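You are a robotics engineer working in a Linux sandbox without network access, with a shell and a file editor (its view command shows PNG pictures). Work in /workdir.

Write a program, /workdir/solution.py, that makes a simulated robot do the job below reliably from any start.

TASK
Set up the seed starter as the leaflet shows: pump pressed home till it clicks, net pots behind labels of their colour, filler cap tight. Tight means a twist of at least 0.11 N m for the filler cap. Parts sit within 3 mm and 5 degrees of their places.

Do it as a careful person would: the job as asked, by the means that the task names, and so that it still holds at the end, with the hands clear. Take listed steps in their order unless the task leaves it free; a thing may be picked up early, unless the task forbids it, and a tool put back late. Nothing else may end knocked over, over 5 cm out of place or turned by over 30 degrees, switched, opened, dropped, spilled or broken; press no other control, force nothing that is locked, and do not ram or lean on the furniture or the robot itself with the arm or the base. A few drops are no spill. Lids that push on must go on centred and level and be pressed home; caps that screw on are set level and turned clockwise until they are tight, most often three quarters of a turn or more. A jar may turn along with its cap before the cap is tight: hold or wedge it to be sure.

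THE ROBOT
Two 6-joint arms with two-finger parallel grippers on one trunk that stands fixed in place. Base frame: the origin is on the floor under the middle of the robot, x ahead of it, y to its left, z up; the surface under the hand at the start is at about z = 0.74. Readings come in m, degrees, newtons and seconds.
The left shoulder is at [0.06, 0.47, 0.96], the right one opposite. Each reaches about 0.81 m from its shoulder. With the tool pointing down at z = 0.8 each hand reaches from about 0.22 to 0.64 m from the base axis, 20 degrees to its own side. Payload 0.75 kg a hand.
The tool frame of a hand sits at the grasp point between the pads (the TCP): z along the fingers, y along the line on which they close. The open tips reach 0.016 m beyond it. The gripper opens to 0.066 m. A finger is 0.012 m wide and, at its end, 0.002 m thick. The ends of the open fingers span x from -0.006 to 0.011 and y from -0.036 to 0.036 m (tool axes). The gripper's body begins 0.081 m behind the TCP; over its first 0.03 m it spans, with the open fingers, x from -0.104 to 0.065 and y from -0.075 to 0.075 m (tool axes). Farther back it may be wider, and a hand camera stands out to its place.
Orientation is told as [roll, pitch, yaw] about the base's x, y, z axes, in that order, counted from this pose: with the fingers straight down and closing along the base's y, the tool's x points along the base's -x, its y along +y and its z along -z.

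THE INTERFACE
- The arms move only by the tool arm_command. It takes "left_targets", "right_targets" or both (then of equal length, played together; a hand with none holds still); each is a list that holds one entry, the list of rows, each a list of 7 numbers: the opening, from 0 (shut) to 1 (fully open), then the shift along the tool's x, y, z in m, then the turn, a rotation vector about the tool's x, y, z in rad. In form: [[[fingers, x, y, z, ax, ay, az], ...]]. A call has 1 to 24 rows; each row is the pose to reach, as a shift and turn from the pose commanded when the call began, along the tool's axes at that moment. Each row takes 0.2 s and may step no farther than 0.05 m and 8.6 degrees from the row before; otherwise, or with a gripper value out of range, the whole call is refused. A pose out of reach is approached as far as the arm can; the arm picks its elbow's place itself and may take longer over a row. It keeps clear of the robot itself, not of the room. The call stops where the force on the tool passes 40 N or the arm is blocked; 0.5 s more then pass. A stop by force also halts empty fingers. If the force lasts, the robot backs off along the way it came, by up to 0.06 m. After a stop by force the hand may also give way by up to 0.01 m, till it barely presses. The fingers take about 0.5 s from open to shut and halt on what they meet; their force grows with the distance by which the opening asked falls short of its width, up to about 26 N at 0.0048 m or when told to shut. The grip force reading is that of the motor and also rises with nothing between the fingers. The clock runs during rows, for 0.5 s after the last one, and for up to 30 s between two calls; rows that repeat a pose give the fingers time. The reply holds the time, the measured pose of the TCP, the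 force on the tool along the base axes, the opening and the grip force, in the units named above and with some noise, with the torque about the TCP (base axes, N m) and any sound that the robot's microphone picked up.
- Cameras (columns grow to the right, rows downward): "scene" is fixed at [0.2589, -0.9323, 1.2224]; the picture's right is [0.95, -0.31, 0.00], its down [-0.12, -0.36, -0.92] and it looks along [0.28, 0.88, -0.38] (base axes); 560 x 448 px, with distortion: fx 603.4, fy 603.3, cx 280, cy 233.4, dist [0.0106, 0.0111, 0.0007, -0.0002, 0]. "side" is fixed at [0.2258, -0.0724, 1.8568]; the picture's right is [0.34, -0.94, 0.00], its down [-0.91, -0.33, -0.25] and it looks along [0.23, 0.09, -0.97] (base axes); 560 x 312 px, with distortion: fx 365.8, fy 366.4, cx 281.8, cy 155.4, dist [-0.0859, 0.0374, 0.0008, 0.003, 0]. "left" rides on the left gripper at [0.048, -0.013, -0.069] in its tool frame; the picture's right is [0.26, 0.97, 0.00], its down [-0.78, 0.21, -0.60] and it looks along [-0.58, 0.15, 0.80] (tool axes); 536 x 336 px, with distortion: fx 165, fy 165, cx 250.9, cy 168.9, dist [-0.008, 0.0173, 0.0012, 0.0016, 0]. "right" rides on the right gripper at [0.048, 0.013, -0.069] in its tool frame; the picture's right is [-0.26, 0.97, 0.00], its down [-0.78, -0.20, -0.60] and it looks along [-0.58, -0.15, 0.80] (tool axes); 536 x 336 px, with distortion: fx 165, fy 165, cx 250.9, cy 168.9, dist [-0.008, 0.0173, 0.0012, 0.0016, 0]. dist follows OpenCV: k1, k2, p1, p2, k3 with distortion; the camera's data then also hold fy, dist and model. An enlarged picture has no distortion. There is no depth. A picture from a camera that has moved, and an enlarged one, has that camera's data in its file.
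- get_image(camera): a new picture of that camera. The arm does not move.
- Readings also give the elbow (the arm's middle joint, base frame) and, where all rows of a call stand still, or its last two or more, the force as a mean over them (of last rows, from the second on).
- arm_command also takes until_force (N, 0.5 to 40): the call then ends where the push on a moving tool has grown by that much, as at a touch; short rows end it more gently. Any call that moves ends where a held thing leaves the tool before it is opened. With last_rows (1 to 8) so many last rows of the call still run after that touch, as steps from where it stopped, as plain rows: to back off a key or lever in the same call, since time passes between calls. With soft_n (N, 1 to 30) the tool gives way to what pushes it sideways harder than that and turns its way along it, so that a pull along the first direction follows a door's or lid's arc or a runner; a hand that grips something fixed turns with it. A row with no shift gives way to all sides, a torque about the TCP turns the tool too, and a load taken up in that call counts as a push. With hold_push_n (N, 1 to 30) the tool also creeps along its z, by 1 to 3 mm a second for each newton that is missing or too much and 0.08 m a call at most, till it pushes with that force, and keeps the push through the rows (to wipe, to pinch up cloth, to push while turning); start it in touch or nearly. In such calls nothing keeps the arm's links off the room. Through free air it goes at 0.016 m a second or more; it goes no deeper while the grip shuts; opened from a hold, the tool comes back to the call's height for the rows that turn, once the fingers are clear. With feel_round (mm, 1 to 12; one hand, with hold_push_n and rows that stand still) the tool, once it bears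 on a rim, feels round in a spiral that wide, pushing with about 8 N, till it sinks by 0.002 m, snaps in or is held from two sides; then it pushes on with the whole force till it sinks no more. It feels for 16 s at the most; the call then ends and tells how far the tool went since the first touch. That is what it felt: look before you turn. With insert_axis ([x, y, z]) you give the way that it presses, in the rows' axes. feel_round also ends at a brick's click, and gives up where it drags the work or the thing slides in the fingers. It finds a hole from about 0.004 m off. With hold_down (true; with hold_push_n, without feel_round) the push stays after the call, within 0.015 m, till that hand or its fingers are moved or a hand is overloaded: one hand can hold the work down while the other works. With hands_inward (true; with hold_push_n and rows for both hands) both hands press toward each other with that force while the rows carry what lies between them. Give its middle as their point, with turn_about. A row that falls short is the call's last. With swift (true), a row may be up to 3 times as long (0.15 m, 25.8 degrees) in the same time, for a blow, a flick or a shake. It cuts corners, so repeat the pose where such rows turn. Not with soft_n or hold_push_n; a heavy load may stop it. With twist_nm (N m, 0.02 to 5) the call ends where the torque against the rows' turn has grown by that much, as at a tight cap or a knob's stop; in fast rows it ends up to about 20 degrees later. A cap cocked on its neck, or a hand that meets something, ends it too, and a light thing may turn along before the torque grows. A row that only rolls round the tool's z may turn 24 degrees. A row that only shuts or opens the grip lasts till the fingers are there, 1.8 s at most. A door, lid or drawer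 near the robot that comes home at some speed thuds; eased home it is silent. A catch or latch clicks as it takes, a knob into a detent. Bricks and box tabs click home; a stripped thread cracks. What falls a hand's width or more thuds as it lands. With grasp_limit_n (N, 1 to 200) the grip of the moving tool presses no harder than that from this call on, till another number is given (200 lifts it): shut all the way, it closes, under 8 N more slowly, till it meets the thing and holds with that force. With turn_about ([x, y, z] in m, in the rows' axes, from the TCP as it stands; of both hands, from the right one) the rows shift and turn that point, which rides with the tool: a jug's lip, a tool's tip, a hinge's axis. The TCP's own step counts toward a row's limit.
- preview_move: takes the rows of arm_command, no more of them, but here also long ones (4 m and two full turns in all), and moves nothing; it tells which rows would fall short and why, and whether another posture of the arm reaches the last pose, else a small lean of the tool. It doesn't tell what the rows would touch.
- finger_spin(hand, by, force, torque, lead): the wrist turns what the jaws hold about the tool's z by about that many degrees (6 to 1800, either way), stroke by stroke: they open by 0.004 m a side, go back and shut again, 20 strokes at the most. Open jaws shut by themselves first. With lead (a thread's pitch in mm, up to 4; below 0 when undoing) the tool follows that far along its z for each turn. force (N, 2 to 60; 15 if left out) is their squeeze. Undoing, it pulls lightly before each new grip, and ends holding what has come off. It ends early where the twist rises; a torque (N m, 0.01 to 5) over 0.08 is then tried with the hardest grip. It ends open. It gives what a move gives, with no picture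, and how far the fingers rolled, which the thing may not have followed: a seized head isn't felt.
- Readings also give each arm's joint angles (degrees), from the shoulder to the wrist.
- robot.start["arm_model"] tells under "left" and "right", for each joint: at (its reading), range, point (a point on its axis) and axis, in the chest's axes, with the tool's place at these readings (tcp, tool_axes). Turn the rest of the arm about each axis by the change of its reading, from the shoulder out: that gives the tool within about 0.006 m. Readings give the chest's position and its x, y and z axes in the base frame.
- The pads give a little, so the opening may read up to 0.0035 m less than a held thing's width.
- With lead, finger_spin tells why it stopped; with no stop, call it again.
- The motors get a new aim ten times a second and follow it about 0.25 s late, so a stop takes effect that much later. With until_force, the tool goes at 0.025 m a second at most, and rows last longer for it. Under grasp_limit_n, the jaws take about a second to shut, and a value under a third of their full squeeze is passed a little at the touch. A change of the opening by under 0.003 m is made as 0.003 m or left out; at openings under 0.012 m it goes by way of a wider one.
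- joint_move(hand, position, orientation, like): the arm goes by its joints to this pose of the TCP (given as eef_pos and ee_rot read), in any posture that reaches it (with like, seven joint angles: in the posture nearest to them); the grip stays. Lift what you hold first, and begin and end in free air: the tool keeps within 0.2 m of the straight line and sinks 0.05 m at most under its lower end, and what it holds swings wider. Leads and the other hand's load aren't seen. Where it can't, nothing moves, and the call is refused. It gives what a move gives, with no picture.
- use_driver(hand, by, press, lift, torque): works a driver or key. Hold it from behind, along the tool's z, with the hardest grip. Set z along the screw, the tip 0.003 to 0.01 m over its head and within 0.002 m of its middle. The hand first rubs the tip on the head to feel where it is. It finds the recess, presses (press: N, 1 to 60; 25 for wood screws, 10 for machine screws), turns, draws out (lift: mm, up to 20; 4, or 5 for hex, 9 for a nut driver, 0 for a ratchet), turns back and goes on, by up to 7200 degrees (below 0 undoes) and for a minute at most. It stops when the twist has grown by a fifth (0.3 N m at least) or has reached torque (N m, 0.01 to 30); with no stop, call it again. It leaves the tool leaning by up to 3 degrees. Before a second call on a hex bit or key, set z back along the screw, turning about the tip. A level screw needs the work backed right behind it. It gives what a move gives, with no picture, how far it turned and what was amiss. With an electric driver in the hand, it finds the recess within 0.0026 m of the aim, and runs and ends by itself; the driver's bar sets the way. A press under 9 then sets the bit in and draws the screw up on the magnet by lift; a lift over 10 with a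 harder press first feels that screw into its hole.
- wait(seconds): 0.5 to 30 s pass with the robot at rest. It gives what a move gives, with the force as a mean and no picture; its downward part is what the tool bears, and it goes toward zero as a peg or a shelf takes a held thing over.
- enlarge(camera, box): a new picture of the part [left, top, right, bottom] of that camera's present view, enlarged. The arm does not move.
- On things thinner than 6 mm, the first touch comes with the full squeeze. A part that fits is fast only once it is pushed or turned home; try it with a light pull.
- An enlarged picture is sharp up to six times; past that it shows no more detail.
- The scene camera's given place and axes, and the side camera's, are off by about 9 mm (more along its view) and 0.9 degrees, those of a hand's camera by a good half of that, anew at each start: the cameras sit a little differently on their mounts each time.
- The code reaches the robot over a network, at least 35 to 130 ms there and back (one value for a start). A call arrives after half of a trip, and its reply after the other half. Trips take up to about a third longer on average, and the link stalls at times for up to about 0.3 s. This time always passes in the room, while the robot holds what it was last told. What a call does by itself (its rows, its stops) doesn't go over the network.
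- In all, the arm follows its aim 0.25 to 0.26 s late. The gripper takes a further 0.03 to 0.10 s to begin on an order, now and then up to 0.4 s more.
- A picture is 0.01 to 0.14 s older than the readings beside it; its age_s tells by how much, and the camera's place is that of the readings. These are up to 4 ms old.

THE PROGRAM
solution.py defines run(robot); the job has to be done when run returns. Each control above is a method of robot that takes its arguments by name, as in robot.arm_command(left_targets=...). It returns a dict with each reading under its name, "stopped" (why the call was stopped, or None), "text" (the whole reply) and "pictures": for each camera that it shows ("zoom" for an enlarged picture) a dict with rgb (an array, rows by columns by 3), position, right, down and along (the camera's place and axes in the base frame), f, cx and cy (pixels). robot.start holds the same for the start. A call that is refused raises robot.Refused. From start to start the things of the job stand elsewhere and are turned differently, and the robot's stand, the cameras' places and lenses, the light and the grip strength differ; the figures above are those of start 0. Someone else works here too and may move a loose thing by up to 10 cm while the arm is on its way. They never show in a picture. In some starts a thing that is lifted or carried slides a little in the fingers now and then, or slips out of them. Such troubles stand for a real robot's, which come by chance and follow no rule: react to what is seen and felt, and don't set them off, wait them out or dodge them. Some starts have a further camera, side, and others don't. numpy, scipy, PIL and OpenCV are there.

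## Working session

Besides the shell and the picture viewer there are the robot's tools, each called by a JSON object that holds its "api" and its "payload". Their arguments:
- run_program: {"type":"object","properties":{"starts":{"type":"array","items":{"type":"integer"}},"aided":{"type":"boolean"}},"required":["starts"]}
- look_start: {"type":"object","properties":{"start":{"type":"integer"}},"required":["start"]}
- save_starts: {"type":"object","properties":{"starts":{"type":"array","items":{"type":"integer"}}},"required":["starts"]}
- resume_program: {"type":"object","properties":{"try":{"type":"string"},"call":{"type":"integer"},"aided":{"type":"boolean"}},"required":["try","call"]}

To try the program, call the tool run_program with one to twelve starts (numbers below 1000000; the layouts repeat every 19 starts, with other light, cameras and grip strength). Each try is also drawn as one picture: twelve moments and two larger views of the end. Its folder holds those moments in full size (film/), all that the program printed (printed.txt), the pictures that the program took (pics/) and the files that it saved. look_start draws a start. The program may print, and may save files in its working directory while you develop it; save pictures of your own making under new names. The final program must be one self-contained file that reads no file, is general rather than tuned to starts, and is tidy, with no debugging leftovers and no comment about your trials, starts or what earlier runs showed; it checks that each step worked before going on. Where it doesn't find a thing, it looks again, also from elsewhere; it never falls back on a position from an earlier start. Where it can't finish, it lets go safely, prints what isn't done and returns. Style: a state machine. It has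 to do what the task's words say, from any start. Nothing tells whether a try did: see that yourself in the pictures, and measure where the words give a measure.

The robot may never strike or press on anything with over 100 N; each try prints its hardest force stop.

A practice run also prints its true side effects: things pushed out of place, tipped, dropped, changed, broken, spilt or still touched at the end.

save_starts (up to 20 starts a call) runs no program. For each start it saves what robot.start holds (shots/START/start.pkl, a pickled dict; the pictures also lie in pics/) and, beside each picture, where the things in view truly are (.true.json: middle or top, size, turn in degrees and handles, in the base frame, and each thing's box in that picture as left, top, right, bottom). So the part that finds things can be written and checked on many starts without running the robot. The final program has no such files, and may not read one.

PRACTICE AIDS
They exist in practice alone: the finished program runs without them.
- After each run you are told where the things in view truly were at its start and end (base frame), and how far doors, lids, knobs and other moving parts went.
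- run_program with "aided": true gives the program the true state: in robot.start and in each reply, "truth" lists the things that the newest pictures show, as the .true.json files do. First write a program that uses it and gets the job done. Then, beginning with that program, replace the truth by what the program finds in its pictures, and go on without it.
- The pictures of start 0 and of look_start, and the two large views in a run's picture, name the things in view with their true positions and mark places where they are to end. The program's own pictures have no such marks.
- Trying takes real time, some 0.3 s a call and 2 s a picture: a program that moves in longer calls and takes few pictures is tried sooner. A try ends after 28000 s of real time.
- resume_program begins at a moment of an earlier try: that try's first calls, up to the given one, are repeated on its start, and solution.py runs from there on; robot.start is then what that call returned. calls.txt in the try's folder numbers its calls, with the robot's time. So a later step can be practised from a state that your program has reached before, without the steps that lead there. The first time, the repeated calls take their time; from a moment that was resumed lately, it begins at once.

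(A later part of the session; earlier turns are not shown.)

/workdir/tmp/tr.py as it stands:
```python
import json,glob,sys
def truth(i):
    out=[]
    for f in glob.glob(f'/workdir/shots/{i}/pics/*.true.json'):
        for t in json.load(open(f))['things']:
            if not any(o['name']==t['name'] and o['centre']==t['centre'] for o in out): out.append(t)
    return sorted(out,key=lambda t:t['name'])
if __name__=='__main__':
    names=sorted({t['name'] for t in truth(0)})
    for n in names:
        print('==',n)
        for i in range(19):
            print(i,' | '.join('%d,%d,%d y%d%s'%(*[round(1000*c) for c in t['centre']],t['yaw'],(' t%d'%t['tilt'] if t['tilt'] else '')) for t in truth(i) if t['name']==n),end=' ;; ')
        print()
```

```bash
cd /workdir; ls runs/*/pics | tail -30; cat runs/003*/calls.txt | head -20
```

```text
003_zoom.json
003_zoom.png
004_zoom.json
004_zoom.png
005_zoom.json
005_zoom.png
006_zoom.json
006_zoom.png
007_zoom.json
007_zoom.png

runs/003_start1/pics:
000_left.json
000_left.png
000_right.json
000_right.png
000_scene.json
000_scene.png
000_side.json
000_side.png
003_right.json
003_right.png
004_zoom.json
004_zoom.png
028_right.json
028_right.png
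029_scene.json
029_scene.png
030_side.json
030_side.png
1 1.6 s arm_command
2 2.6 s wait
3 2.7 s get_image
4 2.7 s enlarge
5 2.8 s preview_move
6 4.5 s joint_move
7 6.1 s wait
8 6.8 s arm_command
9 7.6 s arm_command
10 8.5 s arm_command
11 9.3 s arm_command
12 10.0 s arm_command
13 10.8 s arm_command
14 11.6 s arm_command
15 12.3 s arm_command
16 13.1 s arm_command
17 13.9 s arm_command
18 14.7 s arm_command
19 15.7 s arm_command
20 16.4 s arm_command
```

```bash
cd /workdir; grep -v "^left\|^chest" runs/003_start1/printed.txt | head -75
```

```text
--- cmd 1.76 [] None
time: 1.6
right_eef_pos: [0.3507, -0.0346, 0.9674]
right_ee_rot: [-1.5, 1.1, 0.4]
right_contact_force: [3.3, 4.9, 1.2]
right_ft_torque: [-0.05, 0.0, -0.04]
right_gripper_width: 0.066
right_gripper_force: 0.0
right_joint angles: [56.2, 37.5, 0.0, 51.4, 0.1, 92.9, 55.8]
right_elbow: [0.1879, -0.2791, 1.162]
right joints allow a turn about the tool's z of: [120.0, -230.0]
['stopped', 'text', 'time', 'left_eef_pos', 'left_ee_rot', 'left_contact_force', 'left_ft_torque', 'left_gripper_width', 'left_gripper_force', 'left_joint angles', 'left_elbow', 'right_eef_pos', 'right_ee_rot', 'right_contact_force', 'right_ft_torque', 'right_gripper_width', 'right_gripper_force', 'right_joint angles', 'right_elbow', "right joints allow a turn about the tool's z of", 'chest position', 'chest axes', 'pictures']
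--- wait 1.19 [] None
time: 2.6
right_eef_pos: [0.3506, -0.035, 0.9668]
right_ee_rot: [-1.5, 1.1, 0.4]
right_contact_force: [3.6, 5.4, 1.2]
right_mean force: [3.11, 4.98, 1.06]
right_ft_torque: [-0.05, 0.01, -0.04]
right_gripper_width: 0.066
right_gripper_force: 0.1
right_joint angles: [56.2, 37.5, 0.0, 51.6, 0.1, 92.8, 55.8]
right_elbow: [0.1879, -0.2791, 1.162]
--- img 0.59 ['right'] None
taken
--- enl 0.45 ['zoom'] None
3.31 times; it has an f, cx and cy of its own
--- prev 0.15 [] None
right hand would fall short: row 1 (row 1: the arm is stretched; short by 0.331 m and 0.0 degrees; no clear posture reaches the last pose from here)
--- jm 1.85 [] None
time: 4.5
right_eef_pos: [0.5474, -0.05, 0.9214]
right_ee_rot: [0.1, -34.0, 39.7]
right_contact_force: [-0.4, 1.1, 0.8]
right_ft_torque: [0.02, 0.07, -0.04]
right_gripper_width: 0.066
right_gripper_force: 0.0
right_joint angles: [40.9, 40.1, 0.0, 62.2, -0.8, 43.8, 1.5]
right_elbow: [0.2401, -0.3141, 1.1509]
--- wait 1.51 [] None
time: 6.1
right_eef_pos: [0.5475, -0.05, 0.921]
right_ee_rot: [0.0, -34.0, 39.8]
right_contact_force: [-0.3, 1.1, 1.7]
right_mean force: [0.11, 0.14, 1.12]
right_ft_torque: [-0.01, 0.05, -0.03]
right_gripper_width: 0.066
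right_gripper_force: 0.1
right_joint angles: [40.9, 40.1, 0.0, 62.3, -0.8, 43.7, 1.4]
right_elbow: [0.2401, -0.3141, 1.1509]
--- cmd 1.03 [] None
time: 6.8
right_eef_pos: [0.5473, -0.0502, 0.9209]
right_ee_rot: [0.0, -33.9, 39.8]
right_contact_force: [0.0, -0.4, 0.5]
right_mean force: [0.16, 0.03, 1.11]
right_ft_torque: [0.04, 0.03, -0.01]
right_gripper_width: 0.066
right_gripper_force: 0.1
right_joint angles: [40.9, 40.1, 0.0, 62.3, -0.8, 43.7, 1.4]
right_elbow: [0.2412, -0.3141, 1.151]
right joints allow a turn about the tool's z of: [170.0, -170.0]
[0.5473, -0.0503, 0.92] [0.0, -33.9, 39.9] [40.9, 40.1, 0.0, 62.4, -0.8, 43.6, 1.4] 7.6 0.79
[0.5473, -0.0507, 0.9193] [-0.1, -33.8, 39.9] [40.9, 40.1, 0.0, 62.5, -0.9, 43.6, 1.4] 8.5 1.66
[0.5474, -0.0509, 0.9192] [-0.2, -33.8, 40.0] [40.9, 40.2, 0.0, 62.5, -1.0, 43.6, 1.4] 9.3 2.42
[0.5476, -0.0512, 0.919] [-0.3, -33.8, 40.1] [40.9, 40.2, 0.0, 62.5, -1.1, 43.6, 1.5] 10.0 3.21
[0.5475, -0.0511, 0.9189] [-0.3, -33.8, 40.0] [40.9, 40.2, 0.0, 62.5, -1.2, 43.6, 1.6] 10.8 4.0
[0.5464, -0.05, 0.9186] [-0.3, -33.8, 40.1] [41.1, 40.2, 0.0, 62.5, -1.3, 43.6, 1.8] 11.6 4.79
[0.5457, -0.0492, 0.9185] [-0.3, -33.8, 40.0] [41.2, 40.2, 0.0, 62.6, -1.4, 43.6, 1.9] 12.3 5.83
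[0.5455, -0.049, 0.9183] [-0.3, -33.7, 40.1] [41.2, 40.2, 0.0, 62.6, -1.4, 43.5, 2.0] 13.1 6.6
[0.5454, -0.049, 0.9181] [-0.3, -33.7, 40.1] [41.2, 40.2, 0.0, 62.6, -1.4, 43.5, 2.0] 13.9 7.37
[0.5453, -0.049, 0.918] [-0.3, -33.7, 40.1] [41.3, 40.2, 0.0, 62.6, -1.4, 43.5, 2.0] 14.7 8.16
[0.5449, -0.0491, 0.9178] [-0.3, -33.7, 40.1] [41.3, 40.2, 0.0, 62.6, -1.4, 43.5, 2.0] 15.7 9.18
[0.5447, -0.0488, 0.9177] [-0.2, -33.7, 40.0] [41.3, 40.2, 0.0, 62.6, -1.3, 43.6, 1.9] 16.4 9.98
[0.5447, -0.0488, 0.9175] [-0.2, -33.7, 40.0] [41.3, 40.2, 0.0, 62.6, -1.3, 43.5, 1.9] 17.2 10.74
```

View /workdir/runs/003_start1/film.png

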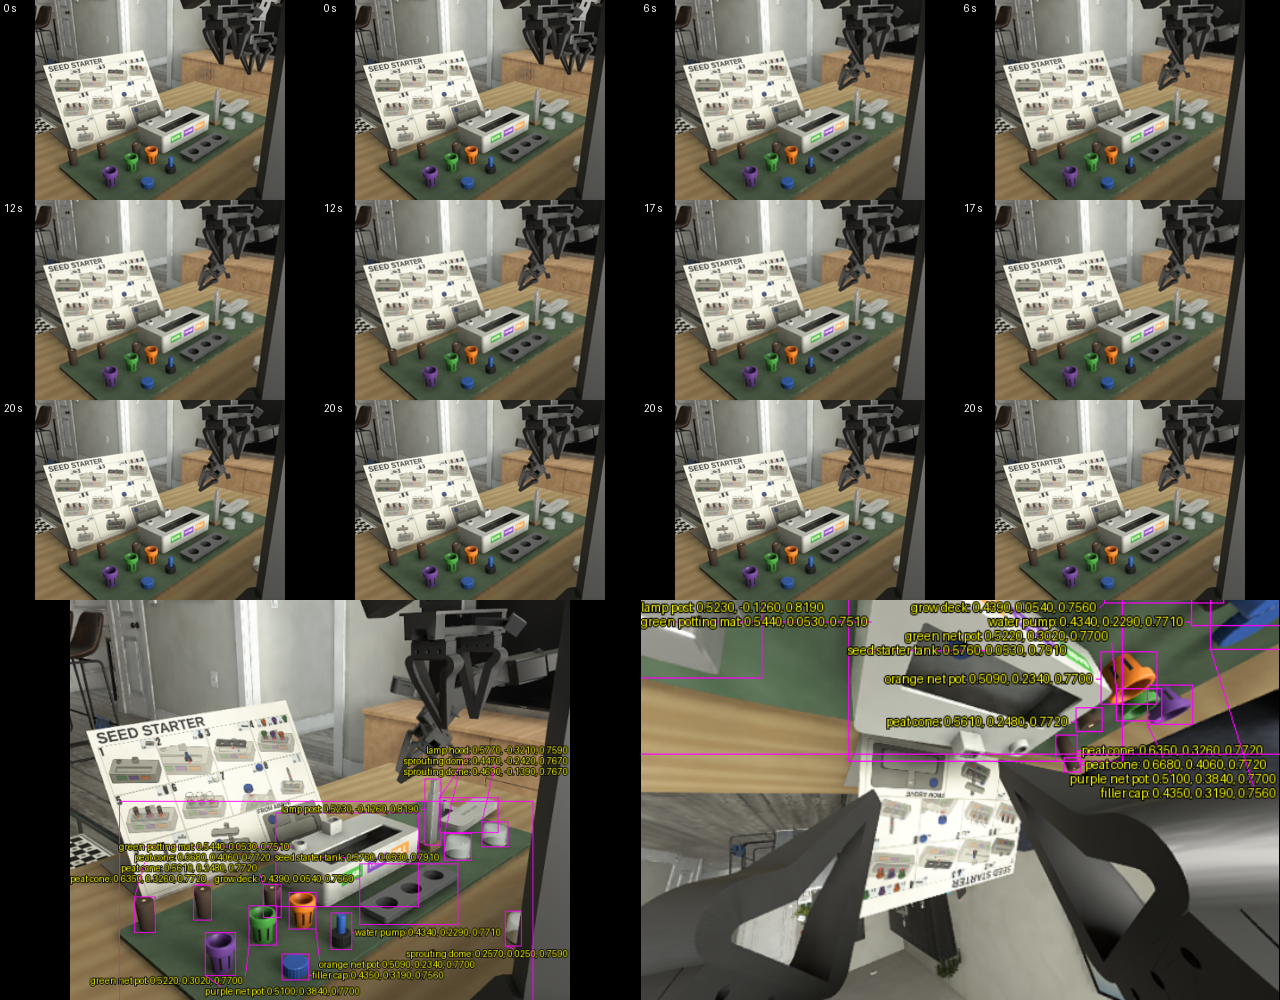

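{"api": "save_starts", "payload": {"starts": [19,20,21,22,23,24,25,26,27,28,29,30,31,32,33,34,35,36,37]}}

```text
shots/19: start.pkl, pics/000_scene.true.json, pics/000_right.true.json, pics/000_left.true.json, pics/000_side.true.json
shots/20: start.pkl, pics/000_scene.true.json, pics/000_right.true.json, pics/000_left.true.json, pics/000_side.true.json
shots/21: start.pkl, pics/000_scene.true.json, pics/000_right.true.json, pics/000_left.true.json, pics/000_side.true.json
shots/22: start.pkl, pics/000_scene.true.json, pics/000_right.true.json, pics/000_left.true.json, pics/000_side.true.json
shots/23: start.pkl, pics/000_scene.true.json, pics/000_right.true.json, pics/000_left.true.json, pics/000_side.true.json
shots/24: start.pkl, pics/000_scene.true.json, pics/000_right.true.json, pics/000_left.true.json, pics/000_side.true.json
shots/25: start.pkl, pics/000_scene.true.json, pics/000_right.true.json, pics/000_left.true.json, pics/000_side.true.json
shots/26: start.pkl, pics/000_scene.true.json, pics/000_right.true.json, pics/000_left.true.json, pics/000_side.true.json
shots/27: start.pkl, pics/000_scene.true.json, pics/000_right.true.json, pics/000_left.true.json, pics/000_side.true.json
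shots/28: start.pkl, pics/000_scene.true.json, pics/000_right.true.json, pics/000_left.true.json, pics/000_side.true.json
shots/29: start.pkl, pics/000_scene.true.json, pics/000_right.true.json, pics/000_left.true.json, pics/000_side.true.json
shots/30: start.pkl, pics/000_scene.true.json, pics/000_right.true.json, pics/000_left.true.json, pics/000_side.true.json
shots/31: start.pkl, pics/000_scene.true.json, pics/000_right.true.json, pics/000_left.true.json, pics/000_side.true.json
shots/32: start.pkl, pics/000_scene.true.json, pics/000_right.true.json, pics/000_left.true.json, pics/000_side.true.json
shots/33: start.pkl, pics/000_scene.true.json, pics/000_right.true.json, pics/000_left.true.json, pics/000_side.true.json
shots/34: start.pkl, pics/000_scene.true.json, pics/000_right.true.json, pics/000_left.true.json, pics/000_side.true.json
shots/35: start.pkl, pics/000_scene.true.json, pics/000_right.true.json, pics/000_left.true.json, pics/000_side.true.json
shots/36: start.pkl, pics/000_scene.true.json, pics/000_right.true.json, pics/000_left.true.json, pics/000_side.true.json
shots/37: start.pkl, pics/000_scene.true.json, pics/000_right.true.json, pics/000_left.true.json, pics/000_side.true.json
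```

```bash
cd /workdir; cat > tmp/a.py <<'E'
import pickle,numpy as np,sys,collections
sys.path.insert(0,'tmp')
from tr import truth
sz=collections.defaultdict(set)
for i in range(38):
    s=pickle.load(open(f'shots/{i}/start.pkl','rb'))
    m=s['arm_model']
    T=truth(i)
    for t in T: sz[t['name']].add(tuple(t['size']))
    P=s['pictures']
    tk=[t for t in T if 'tank' in t['name']][0]; mt=[t for t in T if 'mat' in t['name']][0]
    print(i,m['left']['point'][1],m['right']['point'][1],s['chest position'],s['left_eef_pos'],s['right_eef_pos'],'side' in P,P['left']['f'],P['left']['cx'],P['left']['rgb'].shape[:2],tk['centre'],tk['yaw'],mt['centre'],len(T))
print(dict(sz))
E
python3 tmp/a.py
```

```text
0 [0.06, 0.47, 0.0] [0.06, -0.47, 0.0] [0.0001, 0.0001, 0.9599] [0.4132, 0.2642, 1.0102] [0.3252, -0.1382, 1.0041] True 165.0 250.9 (336, 536) [0.577, -0.04, 0.791] -90.0 [0.545, -0.04, 0.751] 16
1 [0.06, 0.47, 0.0] [0.06, -0.47, 0.0] [0.0, 0.0, 0.9601] [0.2906, 0.2027, 1.1028] [0.3502, -0.0356, 1.0216] True 165.0 250.9 (336, 536) [0.576, 0.053, 0.791] -90.0 [0.544, 0.053, 0.751] 16
2 [0.06, 0.47, 0.0] [0.06, -0.47, 0.0] [-0.0002, -0.0, 0.9599] [0.3381, 0.2469, 1.0259] [0.3454, -0.0681, 0.9786] True 165.0 250.9 (336, 536) [0.577, 0.01, 0.791] -90.0 [0.545, 0.01, 0.751] 16
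3 [0.06, 0.47, 0.0] [0.06, -0.47, 0.0] [-0.0001, 0.0001, 0.96] [0.3763, 0.181, 1.0108] [0.3382, -0.0987, 0.9805] True 165.0 250.9 (336, 536) [0.609, -0.052, 0.791] -84.0 [0.545, -0.04, 0.751] 16
4 [0.06, 0.47, 0.0] [0.06, -0.47, 0.0] [0.0, -0.0, 0.9601] [0.3672, 0.1988, 1.0033] [0.3307, -0.1236, 0.9802] True 165.0 250.9 (336, 536) [0.573, 0.012, 0.791] -90.0 [0.541, 0.012, 0.751] 16
5 [0.06, 0.47, 0.0] [0.06, -0.47, 0.0] [-0.0001, 0.0001, 0.96] [0.3131, 0.1656, 1.0727] [0.3426, -0.0805, 0.9793] True 165.0 250.9 (336, 536) [0.577, -0.04, 0.791] -90.0 [0.545, -0.04, 0.751] 16
6 [0.06, 0.47, 0.0] [0.06, -0.47, 0.0] [0.0, 0.0001, 0.96] [0.3749, 0.262, 1.0829] [0.3479, -0.0529, 1.0119] True 165.0 250.9 (336, 536) [0.577, 0.06, 0.791] -90.0 [0.545, 0.06, 0.751] 16
7 [0.06, 0.47, 0.0] [0.06, -0.47, 0.0] [0.0001, 0.0001, 0.9599] [0.3297, 0.1275, 1.0384] [0.3656, -0.2019, 1.0403] True 165.0 250.9 (336, 536) [0.579, -0.013, 0.791] 174.0 [0.545, -0.04, 0.751] 16
8 [0.06, 0.47, 0.0] [0.06, -0.47, 0.0] [-0.0, -0.0, 0.9598] [0.3123, 0.7319, 1.0672] [0.3408, -0.088, 1.0325] True 165.0 250.9 (336, 536) [0.583, -0.059, 0.791] 91.0 [0.545, -0.04, 0.751] 16
9 [0.06, 0.47, 0.0] [0.06, -0.47, 0.0] [0.0002, 0.0001, 0.9599] [0.3569, 0.2178, 1.0347] [0.3288, -0.1278, 1.0282] True 165.0 250.9 (336, 536) [0.577, -0.04, 0.791] -90.0 [0.545, -0.04, 0.751] 16
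10 [0.06, 0.47, 0.0] [0.06, -0.47, 0.0] [-0.0002, -0.0001, 0.9598] [0.3621, 0.2093, 1.0517] [0.3468, -0.0572, 0.9785] True 165.0 250.9 (336, 536) [0.577, 0.01, 0.791] -90.0 [0.545, 0.01, 0.751] 16
11 [0.06, 0.47, 0.0] [0.06, -0.47, 0.0] [-0.0, -0.0001, 0.9599] [0.3063, 0.7374, 1.0785] [0.3319, -0.1185, 0.9808] True 165.0 250.9 (336, 536) [0.577, -0.04, 0.791] -90.0 [0.545, -0.04, 0.751] 16
12 [0.06, 0.47, 0.0] [0.06, -0.47, 0.0] [0.0001, 0.0, 0.96] [0.3075, 0.7345, 1.0107] [0.2664, -0.1128, 1.0861] True 165.0 250.9 (336, 536) [0.577, -0.04, 0.791] -90.0 [0.545, -0.04, 0.751] 16
13 [0.06, 0.47, 0.0] [0.06, -0.47, 0.0] [0.0002, -0.0002, 0.9599] [0.3143, 0.1632, 1.1011] [0.3318, -0.1206, 0.9811] True 165.0 250.9 (336, 536) [0.629, -0.063, 0.791] -93.0 [0.545, -0.04, 0.751] 16
14 [0.06, 0.47, 0.0] [0.06, -0.47, 0.0] [-0.0, -0.0002, 0.9599] [0.29, 0.2034, 1.1049] [0.3298, -0.1244, 0.9808] True 165.0 250.9 (336, 536) [0.554, 0.039, 0.791] 158.0 [0.595, 0.01, 0.751] 16
15 [0.06, 0.47, 0.0] [0.06, -0.47, 0.0] [0.0001, -0.0, 0.96] [0.3525, 0.2245, 1.0402] [0.3399, -0.0921, 1.0141] True 165.0 250.9 (336, 536) [0.577, 0.06, 0.791] -90.0 [0.545, 0.06, 0.751] 16
16 [0.06, 0.47, 0.0] [0.06, -0.47, 0.0] [-0.0002, -0.0, 0.9598] [0.3901, 0.2706, 1.0725] [0.351, -0.0094, 1.0011] True 165.0 250.9 (336, 536) [0.602, 0.067, 0.791] 85.0 [0.545, 0.06, 0.751] 16
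17 [0.06, 0.47, 0.0] [0.06, -0.47, 0.0] [0.0001, -0.0001, 0.96] [0.3517, 0.2266, 1.0546] [0.3843, -0.161, 0.9809] True 165.0 250.9 (336, 536) [0.622, -0.047, 0.791] 79.0 [0.545, -0.04, 0.751] 16
18 [0.06, 0.47, 0.0] [0.06, -0.47, 0.0] [-0.0001, 0.0001, 0.9601] [0.2965, 0.1947, 1.0957] [0.2704, -0.1027, 1.0702] True 165.0 250.9 (336, 536) [0.577, -0.04, 0.791] -90.0 [0.545, -0.04, 0.751] 16
19 [0.06, 0.47, 0.0] [0.06, -0.47, 0.0] [-0.0, 0.0, 0.9599] [0.3168, 0.1588, 1.0732] [0.2819, -0.0612, 1.0542] True 165.0 250.9 (336, 536) [0.577, -0.04, 0.791] -90.0 [0.545, -0.04, 0.751] 16
20 [0.06, 0.47, 0.0] [0.06, -0.47, 0.0] [0.0001, -0.0, 0.9599] [0.3033, 0.1828, 1.0771] [0.2778, -0.0804, 1.0616] True 165.0 250.9 (336, 536) [0.576, 0.053, 0.791] -90.0 [0.544, 0.053, 0.751] 16
21 [0.06, 0.47, 0.0] [0.06, -0.47, 0.0] [0.0, -0.0, 0.96] [0.3012, 0.1875, 1.0772] [0.3393, -0.0957, 0.979] True 165.0 250.9 (336, 536) [0.577, 0.01, 0.791] -90.0 [0.545, 0.01, 0.751] 16
22 [0.06, 0.47, 0.0] [0.06, -0.47, 0.0] [0.0, 0.0001, 0.96] [0.3227, 0.145, 1.041] [0.2608, -0.1253, 1.0763] True 165.0 250.9 (336, 536) [0.609, -0.052, 0.791] -84.0 [0.545, -0.04, 0.751] 16
23 [0.06, 0.47, 0.0] [0.06, -0.47, 0.0] [0.0, -0.0, 0.96] [0.3633, 0.2718, 1.0824] [0.284, -0.0518, 1.0651] True 165.0 250.9 (336, 536) [0.573, 0.012, 0.791] -90.0 [0.541, 0.012, 0.751] 16
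24 [0.06, 0.47, 0.0] [0.06, -0.47, 0.0] [-0.0001, 0.0, 0.96] [0.314, 0.1636, 1.0591] [0.2675, -0.1104, 1.073] True 165.0 250.9 (336, 536) [0.577, -0.04, 0.791] -90.0 [0.545, -0.04, 0.751] 16
25 [0.06, 0.47, 0.0] [0.06, -0.47, 0.0] [-0.0001, -0.0001, 0.96] [0.333, 0.2537, 1.0685] [0.3486, -0.0462, 0.9984] True 165.0 250.9 (336, 536) [0.577, 0.06, 0.791] -90.0 [0.545, 0.06, 0.751] 16
26 [0.06, 0.47, 0.0] [0.06, -0.47, 0.0] [-0.0002, 0.0, 0.96] [0.2671, 0.1116, 1.0731] [0.3173, -0.1557, 1.0646] True 165.0 250.9 (336, 536) [0.579, -0.013, 0.791] 174.0 [0.545, -0.04, 0.751] 16
27 [0.06, 0.47, 0.0] [0.06, -0.47, 0.0] [0.0002, -0.0001, 0.96] [0.3113, 0.7307, 1.0059] [0.2782, -0.0759, 1.0612] True 165.0 250.9 (336, 536) [0.583, -0.059, 0.791] 91.0 [0.545, -0.04, 0.751] 16
28 [0.06, 0.47, 0.0] [0.06, -0.47, 0.0] [-0.0001, -0.0, 0.9599] [0.3199, 0.1516, 1.0599] [0.2616, -0.1236, 1.0806] True 165.0 250.9 (336, 536) [0.577, -0.04, 0.791] -90.0 [0.545, -0.04, 0.751] 16
29 [0.06, 0.47, 0.0] [0.06, -0.47, 0.0] [-0.0, -0.0001, 0.96] [0.2961, 0.1945, 1.096] [0.279, -0.0736, 1.0564] True 165.0 250.9 (336, 536) [0.577, 0.01, 0.791] -90.0 [0.545, 0.01, 0.751] 16
30 [0.06, 0.47, 0.0] [0.06, -0.47, 0.0] [-0.0001, 0.0, 0.9599] [0.3051, 0.7361, 1.0021] [0.339, -0.0966, 1.0438] True 165.0 250.9 (336, 536) [0.577, -0.04, 0.791] -90.0 [0.545, -0.04, 0.751] 16
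31 [0.06, 0.47, 0.0] [0.06, -0.47, 0.0] [0.0, -0.0002, 0.9601] [0.3552, 0.2204, 1.0145] [0.2688, -0.1067, 1.0785] True 165.0 250.9 (336, 536) [0.577, -0.04, 0.791] -90.0 [0.545, -0.04, 0.751] 16
32 [0.06, 0.47, 0.0] [0.06, -0.47, 0.0] [0.0002, -0.0001, 0.96] [0.3113, 0.7302, 0.9949] [0.3755, -0.1825, 1.0071] True 165.0 250.9 (336, 536) [0.629, -0.063, 0.791] -93.0 [0.545, -0.04, 0.751] 16Traceback (most recent call last):
  File "/workdir/tmp/a.py", line 11, in <module>
    tk=[t for t in T if 'tank' in t['name']][0]; mt=[t for t in T if 'mat' in t['name']][0]
                                                    ~~~~~~~~~~~~~~~~~~~~~~~~~~~~~~~~~~~~^^^
IndexError: list index out of range
```

```bash
mkdir -p /workdir/dev; cd /workdir; cat > dev/x_base.py <<'E'
import cv2, numpy as np, time, pickle
from scipy.spatial.transform import Rotation as Rot
R0=np.diag([-1.,1,-1])
def rv(v): return Rot.from_rotvec(v).as_matrix()
def Rz(a): return rv([0,0,a])
def Ry(a): return rv([0,a,0])
def Rx(a): return rv([a,0,0])
def TT(R=np.eye(3),p=(0,0,0)):
    T=np.eye(4);T[:3,:3]=R;T[:3,3]=p;return T
rad=np.radians
def tool(p,az=0,tilt=0,roll=0):
    return TT(Rz(rad(az))@Ry(-rad(tilt))@R0@Rz(rad(roll)),p)
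def read(r,h):
    return TT(Rot.from_euler('xyz',r[h+'_ee_rot'],degrees=True).as_matrix()@R0,r[h+'_eef_pos'])
CAMR={'left':np.array([[.26,.97,0],[-.78,.21,-.6],[-.58,.15,.8]]).T,'right':np.array([[-.26,.97,0],[-.78,-.2,-.6],[-.58,-.15,.8]]).T}
CAMP={'left':np.array([.048,-.013,-.069]),'right':np.array([.048,.013,-.069])}
class X:
    def __init__(s,robot):
        s.robot=robot; s.r=robot.start; s.log=[]; s.cmd={h:read(s.r,h) for h in('left','right')}; s.g={'left':1,'right':1}
        s.cam={c:p for c,p in robot.start['pictures'].items()} if robot.start.get('pictures') else {}
        s.truth=robot.start.get('truth'); s.n=0
    def rec(s,kind,r,**kw):
        d={k:v for k,v in r.items() if k not in('pictures',)}
        if 'time' in r: s.r=r
        if r.get('truth'): s.truth=r['truth']
        s.log.append(dict(kind=kind,r=d,cmd={h:s.cmd[h].copy() for h in s.cmd},**kw))
    def jm(s,h,T):
        e=Rot.from_matrix(T[:3,:3]@R0).as_euler('xyz',degrees=True)
        try: r=s.robot.joint_move(hand=h,position=T[:3,3].tolist(),orientation=e.tolist())
        except s.robot.Refused as ex: print('refused',ex); return None
        s.cmd[h]=T.copy(); s.rec('jm',r,h=h)
        if r['stopped']: print('stopped',r['stopped'])
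        return r
    def go(s,h,T,g=None,step=.03,astep=7,hold=0,**kw):
        if g is not None: s.g[h]=g
        while True:
            D=np.linalg.inv(s.cmd[h])@T; w=Rot.from_matrix(D[:3,:3]).as_rotvec()
            n=max(1,int(np.ceil(max(np.linalg.norm(D[:3,3])/step,np.degrees(np.linalg.norm(w))/astep))))
            m=min(n,24-hold)
            rows=[[s.g[h],*(D[:3,3]*i/n),*(w*i/n)] for i in range(1,m+1)]
            rows+=[rows[-1]]*hold
            r=s.robot.arm_command(**{h+'_targets':[[[float(v) for v in q] for q in rows]]},**kw)
            s.cmd[h]=s.cmd[h]@TT(rv(rows[-1][4:]),rows[-1][1:4]); s.rec('go',r,h=h)
            if r['stopped']: print('stopped',r['stopped']); return r
            if m==n: return r
    def wait(s,t=.5):
        r=s.robot.wait(seconds=t); s.rec('wait',r); return r
    def save(s,name,p,cam):
        cv2.imwrite(name+'.png',p['rgb'][:,:,::-1])
        s.log.append(dict(kind='pic',name=name,cam=cam,p={k:v for k,v in p.items() if k!='rgb'},r={k:v for k,v in s.r.items() if k!='pictures'},truth=s.truth))
    def img(s,c,name):
        r=s.robot.get_image(camera=c); s.truth=r.get('truth',s.truth); p=r['pictures'][c]; s.cam[c]=p; s.save(name,p,c); return p
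    def zoom(s,c,box,name):
        r=s.robot.enlarge(camera=c,box=[int(b) for b in box]); s.truth=r.get('truth',s.truth); p=r['pictures']['zoom']; s.save(name,p,c); return p
    def zat(s,c,P,size,name):
        p=s.cam[c]; d=np.array(P)-p['position']; z=d@p['along']
        u=p['cx']+p['f']*(d@p['right'])/z; v=p['cy']+p['f']*(d@p['down'])/z
        H,W=p['rgb'].shape[:2]; hh=max(size/2*p['f']/z,H/12); hw=hh*W/H
        u=np.clip(u,hw,W-hw); v=np.clip(v,hh,H-hh)
        return s.zoom(c,[max(0,u-hw),max(0,v-hh),min(W,u+hw),min(H,v+hh)],name)
    def thing(s,n,k=0): return [t for t in s.truth if n in t['name']][k]
    def done(s): pickle.dump(s.log,open('log.pkl','wb'))
E
cat > dev/x1.py <<'E'
def run(robot):
    x=X(robot); T0=x.truth
    x.jm('left',tool([.25,.6,1.05],30)); x.jm('right',tool([.25,-.6,1.05],-30))
    for c in('scene','side'):
        x.img(c,c)
        for i,t in enumerate(T0):
            if 'mat' in t['name']: continue
            s=max(t['size'])*(1.0 if max(t['size'])>.1 else 1.5)
            x.zat(c,t['centre'],s,f"{c}_{i}_{t['name'].split()[-1]}")
    x.done()
E
cat dev/x_base.py dev/x1.py > solution.py
```

```text
(no output)
```

{"api": "run_program", "payload": {"starts": [1,10,9,17], "aided": true}}

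```text
start 1: the program ran to its end; ended at 7 s after 34 calls; force stops 0; side effects: none; picture: runs/005_start1/film.png
truly, at the start (base frame, m): seed starter tank middle [0.576, 0.053, 0.791], turned -90.0 degrees; grow deck middle [0.439, 0.054, 0.756], turned -90.0 degrees; green net pot middle [0.522, 0.302, 0.77], turned -153.0 degrees; peat cone middle [0.561, 0.248, 0.772], turned -89.0 degrees; sprouting dome middle [0.257, 0.025, 0.759], turned -117.0 degrees; purple net pot middle [0.51, 0.384, 0.77], turned -90.0 degrees; peat cone middle [0.635, 0.326, 0.772], turned -122.0 degrees; sprouting dome middle [0.469, -0.139, 0.767], turned -63.0 degrees; orange net pot middle [0.509, 0.234, 0.77], turned -90.0 degrees; peat cone middle [0.668, 0.406, 0.772], turned -166.0 degrees; sprouting dome middle [0.447, -0.242, 0.767], turned -171.0 degrees; lamp post middle [0.523, -0.126, 0.819], turned -90.0 degrees; lamp hood middle [0.577, -0.321, 0.759], turned -85.0 degrees; water pump middle [0.434, 0.229, 0.771], turned -90.0 degrees; filler cap middle [0.435, 0.319, 0.756], turned -90.0 degrees; green potting mat middle [0.544, 0.053, 0.751], turned -90.0 degrees
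truly, at the end (base frame, m): seed starter tank middle [0.576, 0.053, 0.791], turned -90.0 degrees; grow deck middle [0.439, 0.054, 0.756], turned -90.0 degrees; green net pot middle [0.522, 0.302, 0.77], turned -153.0 degrees; peat cone middle [0.561, 0.248, 0.772], turned -89.0 degrees; sprouting dome middle [0.257, 0.025, 0.759], turned -117.0 degrees; purple net pot middle [0.51, 0.384, 0.77], turned -90.0 degrees; peat cone middle [0.635, 0.326, 0.772], turned -122.0 degrees; sprouting dome middle [0.469, -0.139, 0.767], turned -63.0 degrees; orange net pot middle [0.509, 0.234, 0.77], turned -90.0 degrees; peat cone middle [0.668, 0.406, 0.772], turned -166.0 degrees; sprouting dome middle [0.447, -0.242, 0.767], turned -171.0 degrees; lamp post middle [0.523, -0.126, 0.819], turned -90.0 degrees; lamp hood middle [0.577, -0.321, 0.759], turned -85.0 degrees; water pump middle [0.434, 0.229, 0.771], turned -90.0 degrees; filler cap middle [0.435, 0.319, 0.756], turned -90.0 degrees

start 10: the program ran to its end; ended at 8 s after 34 calls; force stops 0; side effects: none; picture: runs/005_start10/film.png
truly, at the start (base frame, m): seed starter tank middle [0.577, 0.01, 0.791], turned -90.0 degrees; grow deck middle [0.381, 0.041, 0.755], turned 111.0 degrees; green net pot middle [0.51, 0.265, 0.77], turned -90.0 degrees; peat cone middle [0.601, 0.227, 0.772], turned -178.0 degrees; sprouting dome middle [0.355, -0.142, 0.759], turned 168.0 degrees; purple net pot middle [0.51, 0.34, 0.77], turned -90.0 degrees; peat cone middle [0.581, 0.374, 0.772], turned -14.0 degrees; sprouting dome middle [0.452, -0.111, 0.767], turned -170.0 degrees; orange net pot middle [0.521, 0.199, 0.77], turned 145.0 degrees; peat cone middle [0.728, 0.281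, 0.752], turned 79.0 degrees; sprouting dome middle [0.277, -0.274, 0.759], turned 122.0 degrees; lamp post middle [0.525, -0.17, 0.819], turned -90.0 degrees; lamp hood middle [0.582, -0.335, 0.759], turned 177.0 degrees; water pump middle [0.455, 0.187, 0.763], turned 68.0 degrees; filler cap middle [0.435, 0.275, 0.756], turned -90.0 degrees; green potting mat middle [0.545, 0.01, 0.751], turned -90.0 degrees
truly, at the end (base frame, m): seed starter tank middle [0.577, 0.01, 0.791], turned -90.0 degrees; grow deck middle [0.381, 0.041, 0.755], turned 111.0 degrees; green net pot middle [0.51, 0.265, 0.77], turned -90.0 degrees; peat cone middle [0.601, 0.227, 0.772], turned -178.0 degrees; sprouting dome middle [0.355, -0.142, 0.759], turned 168.0 degrees; purple net pot middle [0.51, 0.34, 0.77], turned -90.0 degrees; peat cone middle [0.581, 0.374, 0.772], turned -14.0 degrees; sprouting dome middle [0.452, -0.111, 0.767], turned -170.0 degrees; orange net pot middle [0.521, 0.199, 0.77], turned 145.0 degrees; peat cone middle [0.728, 0.281, 0.752], turned 79.0 degrees; sprouting dome middle [0.277, -0.274, 0.759], turned 122.0 degrees; lamp post middle [0.525, -0.17, 0.819], turned -90.0 degrees; lamp hood middle [0.582, -0.335, 0.759], turned 177.0 degrees; water pump middle [0.455, 0.187, 0.763], turned 68.0 degrees; filler cap middle [0.435, 0.275, 0.756], turned -90.0 degrees

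start 9: the program ran to its end; ended at 7 s after 34 calls; force stops 0; side effects: none; picture: runs/005_start9/film.png
truly, at the start (base frame, m): seed starter tank middle [0.577, -0.04, 0.791], turned -90.0 degrees; grow deck middle [0.423, -0.012, 0.756], turned -94.0 degrees; green net pot middle [0.51, 0.215, 0.77], turned -90.0 degrees; peat cone middle [0.642, 0.128, 0.772], turned 7.0 degrees; sprouting dome middle [0.278, -0.273, 0.759], turned -117.0 degrees; purple net pot middle [0.51, 0.29, 0.77], turned -90.0 degrees; peat cone middle [0.651, 0.213, 0.772], turned -103.0 degrees; sprouting dome middle [0.451, -0.186, 0.767], turned 144.0 degrees; orange net pot middle [0.497, 0.16, 0.77], turned -81.0 degrees; peat cone middle [0.578, 0.342, 0.772], turned -60.0 degrees; sprouting dome middle [0.291, -0.356, 0.759], turned 12.0 degrees; lamp post middle [0.525, -0.22, 0.819], turned -90.0 degrees; lamp hood middle [0.587, -0.365, 0.759], turned 38.0 degrees; water pump middle [0.433, 0.148, 0.763], turned -49.0 degrees; filler cap middle [0.425, 0.234, 0.756], turned -17.0 degrees; green potting mat middle [0.545, -0.04, 0.751], turned -90.0 degrees
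truly, at the end (base frame, m): seed starter tank middle [0.577, -0.04, 0.791], turned -90.0 degrees; grow deck middle [0.423, -0.012, 0.756], turned -94.0 degrees; green net pot middle [0.51, 0.215, 0.77], turned -90.0 degrees; peat cone middle [0.642, 0.128, 0.772], turned 7.0 degrees; sprouting dome middle [0.278, -0.273, 0.759], turned -117.0 degrees; purple net pot middle [0.51, 0.29, 0.77], turned -90.0 degrees; peat cone middle [0.651, 0.213, 0.772], turned -103.0 degrees; sprouting dome middle [0.451, -0.186, 0.767], turned 144.0 degrees; orange net pot middle [0.497, 0.16, 0.77], turned -81.0 degrees; peat cone middle [0.578, 0.342, 0.772], turned -60.0 degrees; sprouting dome middle [0.291, -0.356, 0.759], turned 12.0 degrees; lamp post middle [0.525, -0.22, 0.819], turned -90.0 degrees; lamp hood middle [0.587, -0.365, 0.759], turned 38.0 degrees; water pump middle [0.433, 0.148, 0.763], turned -49.0 degrees; filler cap middle [0.425, 0.234, 0.756], turned -17.0 degrees

start 17: the program ran to its end; ended at 8 s after 34 calls; force stops 0; side effects: none; picture: runs/005_start17/film.png
truly, at the start (base frame, m): seed starter tank middle [0.622, -0.047, 0.791], turned 79.0 degrees; grow deck middle [0.379, -0.077, 0.755], turned -4.0 degrees; green net pot middle [0.51, 0.215, 0.77], turned -90.0 degrees; peat cone middle [0.642, 0.121, 0.772], turned -9.0 degrees; sprouting dome middle [0.437, -0.307, 0.767], turned -172.0 degrees; purple net pot middle [0.51, 0.29, 0.77], turned -90.0 degrees; peat cone middle [0.532, 0.387, 0.752], turned -3.0 degrees; sprouting dome middle [0.291, -0.22, 0.759], turned -41.0 degrees; orange net pot middle [0.51, 0.14, 0.77], turned -90.0 degrees; peat cone middle [0.613, 0.256, 0.772], turned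 -89.0 degrees; sprouting dome middle [0.311, -0.382, 0.759], turned -17.0 degrees; lamp post middle [0.525, -0.22, 0.819], turned -90.0 degrees; lamp hood middle [0.646, -0.412, 0.759], turned -151.0 degrees; water pump middle [0.425, 0.139, 0.763], turned -57.0 degrees; filler cap middle [0.435, 0.225, 0.756], turned -90.0 degrees; green potting mat middle [0.545, -0.04, 0.751], turned -90.0 degrees
truly, at the end (base frame, m): seed starter tank middle [0.622, -0.047, 0.791], turned 79.0 degrees; grow deck middle [0.379, -0.077, 0.755], turned -4.0 degrees; green net pot middle [0.51, 0.215, 0.77], turned -90.0 degrees; peat cone middle [0.642, 0.121, 0.772], turned -9.0 degrees; sprouting dome middle [0.437, -0.307, 0.767], turned -172.0 degrees; purple net pot middle [0.51, 0.29, 0.77], turned -90.0 degrees; peat cone middle [0.532, 0.387, 0.752], turned -3.0 degrees; sprouting dome middle [0.291, -0.22, 0.759], turned -41.0 degrees; orange net pot middle [0.51, 0.14, 0.77], turned -90.0 degrees; peat cone middle [0.613, 0.256, 0.772], turned -89.0 degrees; sprouting dome middle [0.311, -0.382, 0.759], turned -17.0 degrees; lamp post middle [0.525, -0.22, 0.819], turned -90.0 degrees; lamp hood middle [0.646, -0.412, 0.759], turned -151.0 degrees; water pump middle [0.425, 0.139, 0.763], turned -57.0 degrees; filler cap middle [0.435, 0.225, 0.756], turned -90.0 degrees
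```

```bash
cd /workdir; ls -ld --full-time runs/*; ls runs/004*
```

```text
drwxr-xr-x 4 agent agent 4096 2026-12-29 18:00:12.287307235 +0000 runs/002_start1
drwxr-xr-x 4 agent agent 4096 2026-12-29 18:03:33.527315723 +0000 runs/003_start1
drwxr-xr-x 4 agent agent 4096 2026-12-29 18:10:26.427333138 +0000 runs/005_start1
drwxr-xr-x 4 agent agent 4096 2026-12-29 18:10:25.807333112 +0000 runs/005_start10
drwxr-xr-x 4 agent agent 4096 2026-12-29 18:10:25.919333117 +0000 runs/005_start17
drwxr-xr-x 4 agent agent 4096 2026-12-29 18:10:24.599333061 +0000 runs/005_start9ls: cannot access 'runs/004*': No such file or directory
```

```bash
cd /workdir; cat > dev/mont.py <<'E'
import cv2,numpy as np,sys,glob,os
def mont(files,cols,w,out='/workdir/tmp/x.png',label=True,h=None):
    ims=[]
    for f in files:
        im=cv2.imread(f) if isinstance(f,str) else f
        im=cv2.resize(im,(w,int(round(im.shape[0]*w/im.shape[1]))),interpolation=cv2.INTER_AREA if im.shape[1]>w else cv2.INTER_CUBIC)
        if label and isinstance(f,str): cv2.putText(im,(f.split('start')[-1] if 'start' in f else os.path.basename(f))[:-4],(3,12),0,.42,(0,255,255),1)
        ims.append(im)
    rows=[]
    for i in range(0,len(ims),cols):
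        r=ims[i:i+cols]; H=max(a.shape[0] for a in r)
        r=[cv2.copyMakeBorder(a,0,H-a.shape[0],0,0,0) for a in r]+[np.zeros((H,w,3),np.uint8)]*(cols-len(r))
        rows.append(np.hstack(r))
    cv2.imwrite(out,np.vstack(rows))
if __name__=='__main__':
    fs=[f for a in sys.argv[3:] for f in sorted(glob.glob(a))]
    mont(fs,int(sys.argv[1]),int(sys.argv[2]))
E
python3 dev/mont.py 4 420 'runs/005_start*/scene_*_pump.png' 'runs/005_start1/scene_*_cap.png' 'runs/005_start1/scene_2_*.png' 'runs/005_start1/scene_3_*.png' 'runs/005_start1/scene_*_post.png' 'runs/005_start10/scene_*_hood.png'  'runs/005_start10/scene_*_deck.png' 'runs/005_start10/scene_4_*.png' 'runs/005_start10/scene_7_*.png'
```

```text
(no output)
```

View /workdir/tmp/x.png

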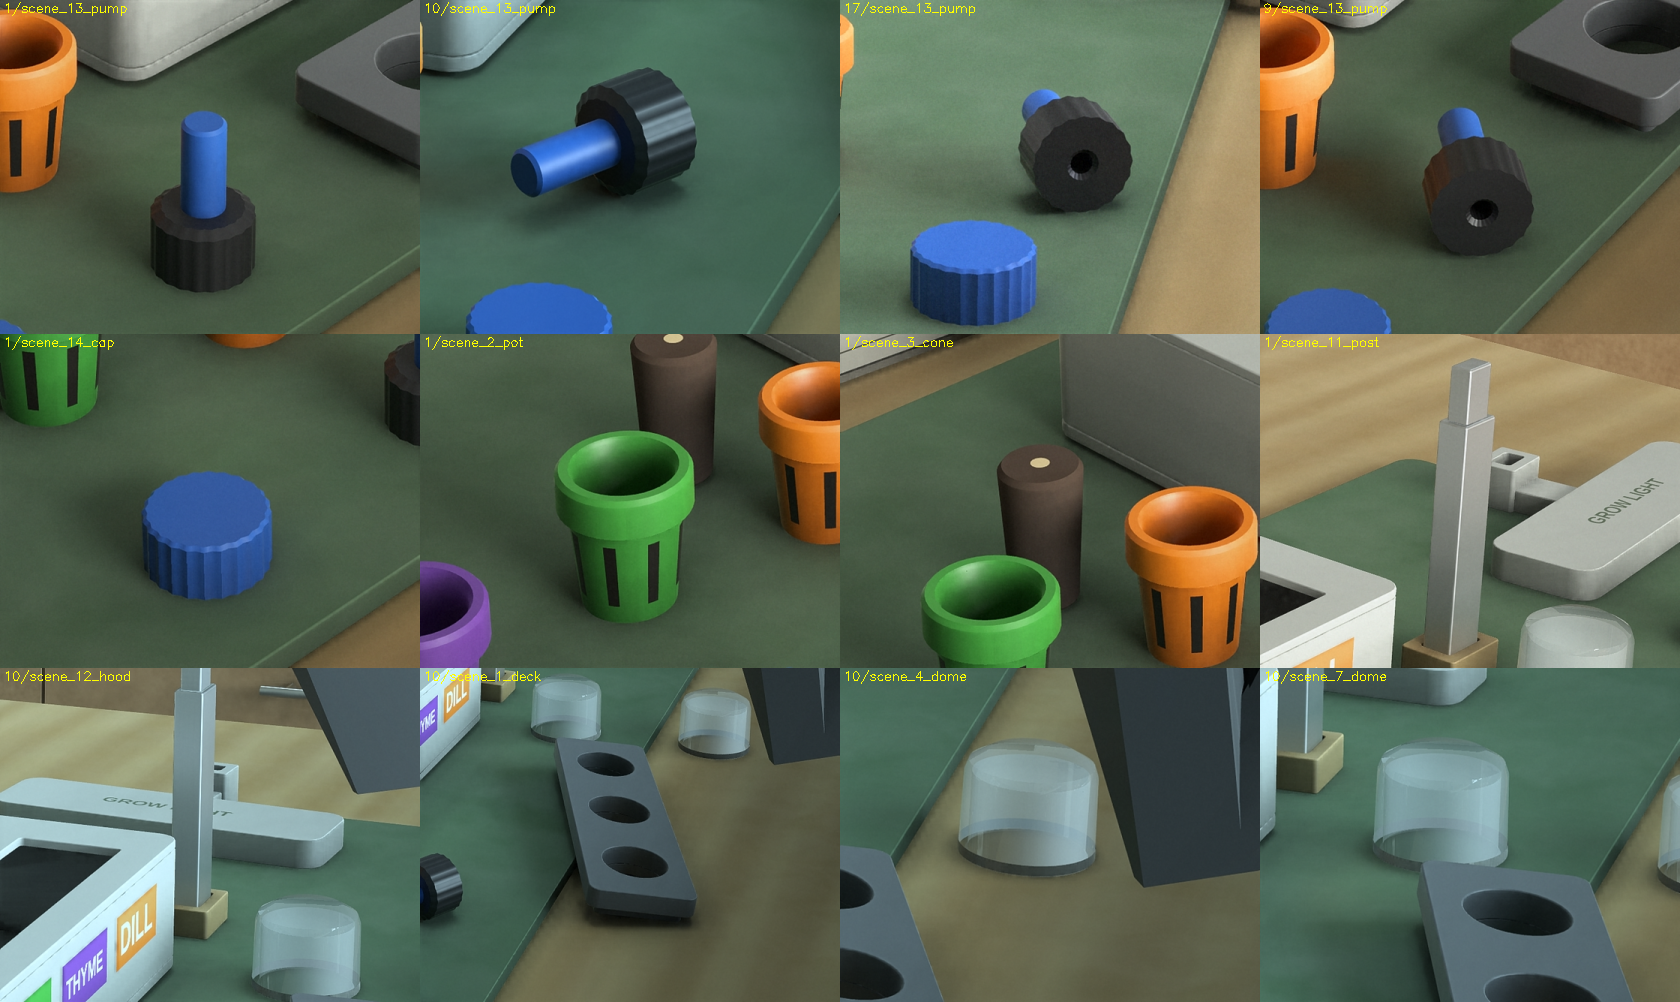

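```bash
cd /workdir
cat >> dev/x_base.py <<'E'
L1=np.hypot(.05955,.3);BETA=np.arctan2(.05955,.3);L2=.3;L3=.1997
SH={'left':np.array([.06,.47,.96]),'right':np.array([.06,-.47,.96])}
SG={'left':np.array([-1,1,1,-1,1,-1]),'right':np.ones(6)}
def joints(r,h): return rad(np.delete(r[h+'_joint angles'],2))*SG[h]
def fk(h,q):
    return TT(Rz(q[0])@Ry(q[1]),SH[h])@TT(Ry(q[2]),[.05955,0,.3])@TT(Rz(q[3])@Ry(q[4])@Rz(q[5]),[0,0,L2])@TT(p=[0,0,L3])
LO=rad([-175,-104,2,-175,-105,-175]);HI=rad([175,70,178,175,126,175])
def ik(h,T,check=True):
    W=T[:3,3]-L3*T[:3,2]-SH[h]; r=np.hypot(*W[:2]); d=np.linalg.norm(W)
    if d>(.598 if check else .6058): return None
    a=np.arctan2(r,W[2]); a1=a-np.arccos((L1**2+d*d-L2**2)/(2*L1*d)); a2=a+np.arccos((L2**2+d*d-L1**2)/(2*L2*d))
    q0=np.arctan2(W[1],W[0]); e=Rot.from_matrix((Rz(q0)@Ry(a2)).T@T[:3,:3]).as_euler('ZYZ')
    q=np.array([q0,a1-BETA,a2-a1+BETA,*e])
    if check and ((q<LO+.05).any() or (q>HI-.05).any()): return None
    return q
E
cat > dev/x2.py <<'E'
def run(robot):
    x=X(robot); C=np.array(x.thing('tank')['centre']); rng=np.random.default_rng(int(C[1]*1000)%100)
    park={'left':tool([.25,.6,1.05],30),'right':tool([.25,-.6,1.05],-30)}
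    x.jm('left',park['left']); x.jm('right',park['right'])
    for h in('left','right'):
        Ts=[]
        while len(Ts)<26:
            p=np.array([rng.uniform(.3,.65),C[1]+rng.uniform(-.3,.3),rng.uniform(.95,1.1)])
            T=tool(p,rng.uniform(-180,180),rng.uniform(0,50),rng.uniform(-180,180)); q=ik(h,T)
            if q is None or abs(q[3])>1.2 or q[4]<.35: continue
            pts=(T@np.array([[-.11,.075,-.08,1],[-.11,-.075,-.08,1],[.07,.075,-.08,1],[.07,-.075,-.08,1]]).T)
            if pts[2].min()<.96 or pts[0].max()>.72: continue
            d=CAMR[h].T@(T[:3,:3].T@(C-p)-CAMP[h])
            if d[2]<.15 or np.linalg.norm(d)>.42 or abs(d[0]/d[2])>.6 or not -.62<d[1]/d[2]<-.15: continue
            Ts.append((q[5],T))
        Ts.sort(key=lambda a:a[0])
        for i,(_,T) in enumerate(Ts):
            if x.jm(h,T) is None: continue
            x.wait(.5); x.img(h,f'{h}_{i:02d}'); x.zat(h,C,.27,f'{h}_{i:02d}z')
        x.jm(h,park[h])
    x.done()
E
cat dev/x_base.py dev/x2.py > solution.py
```

```text
(no output)
```

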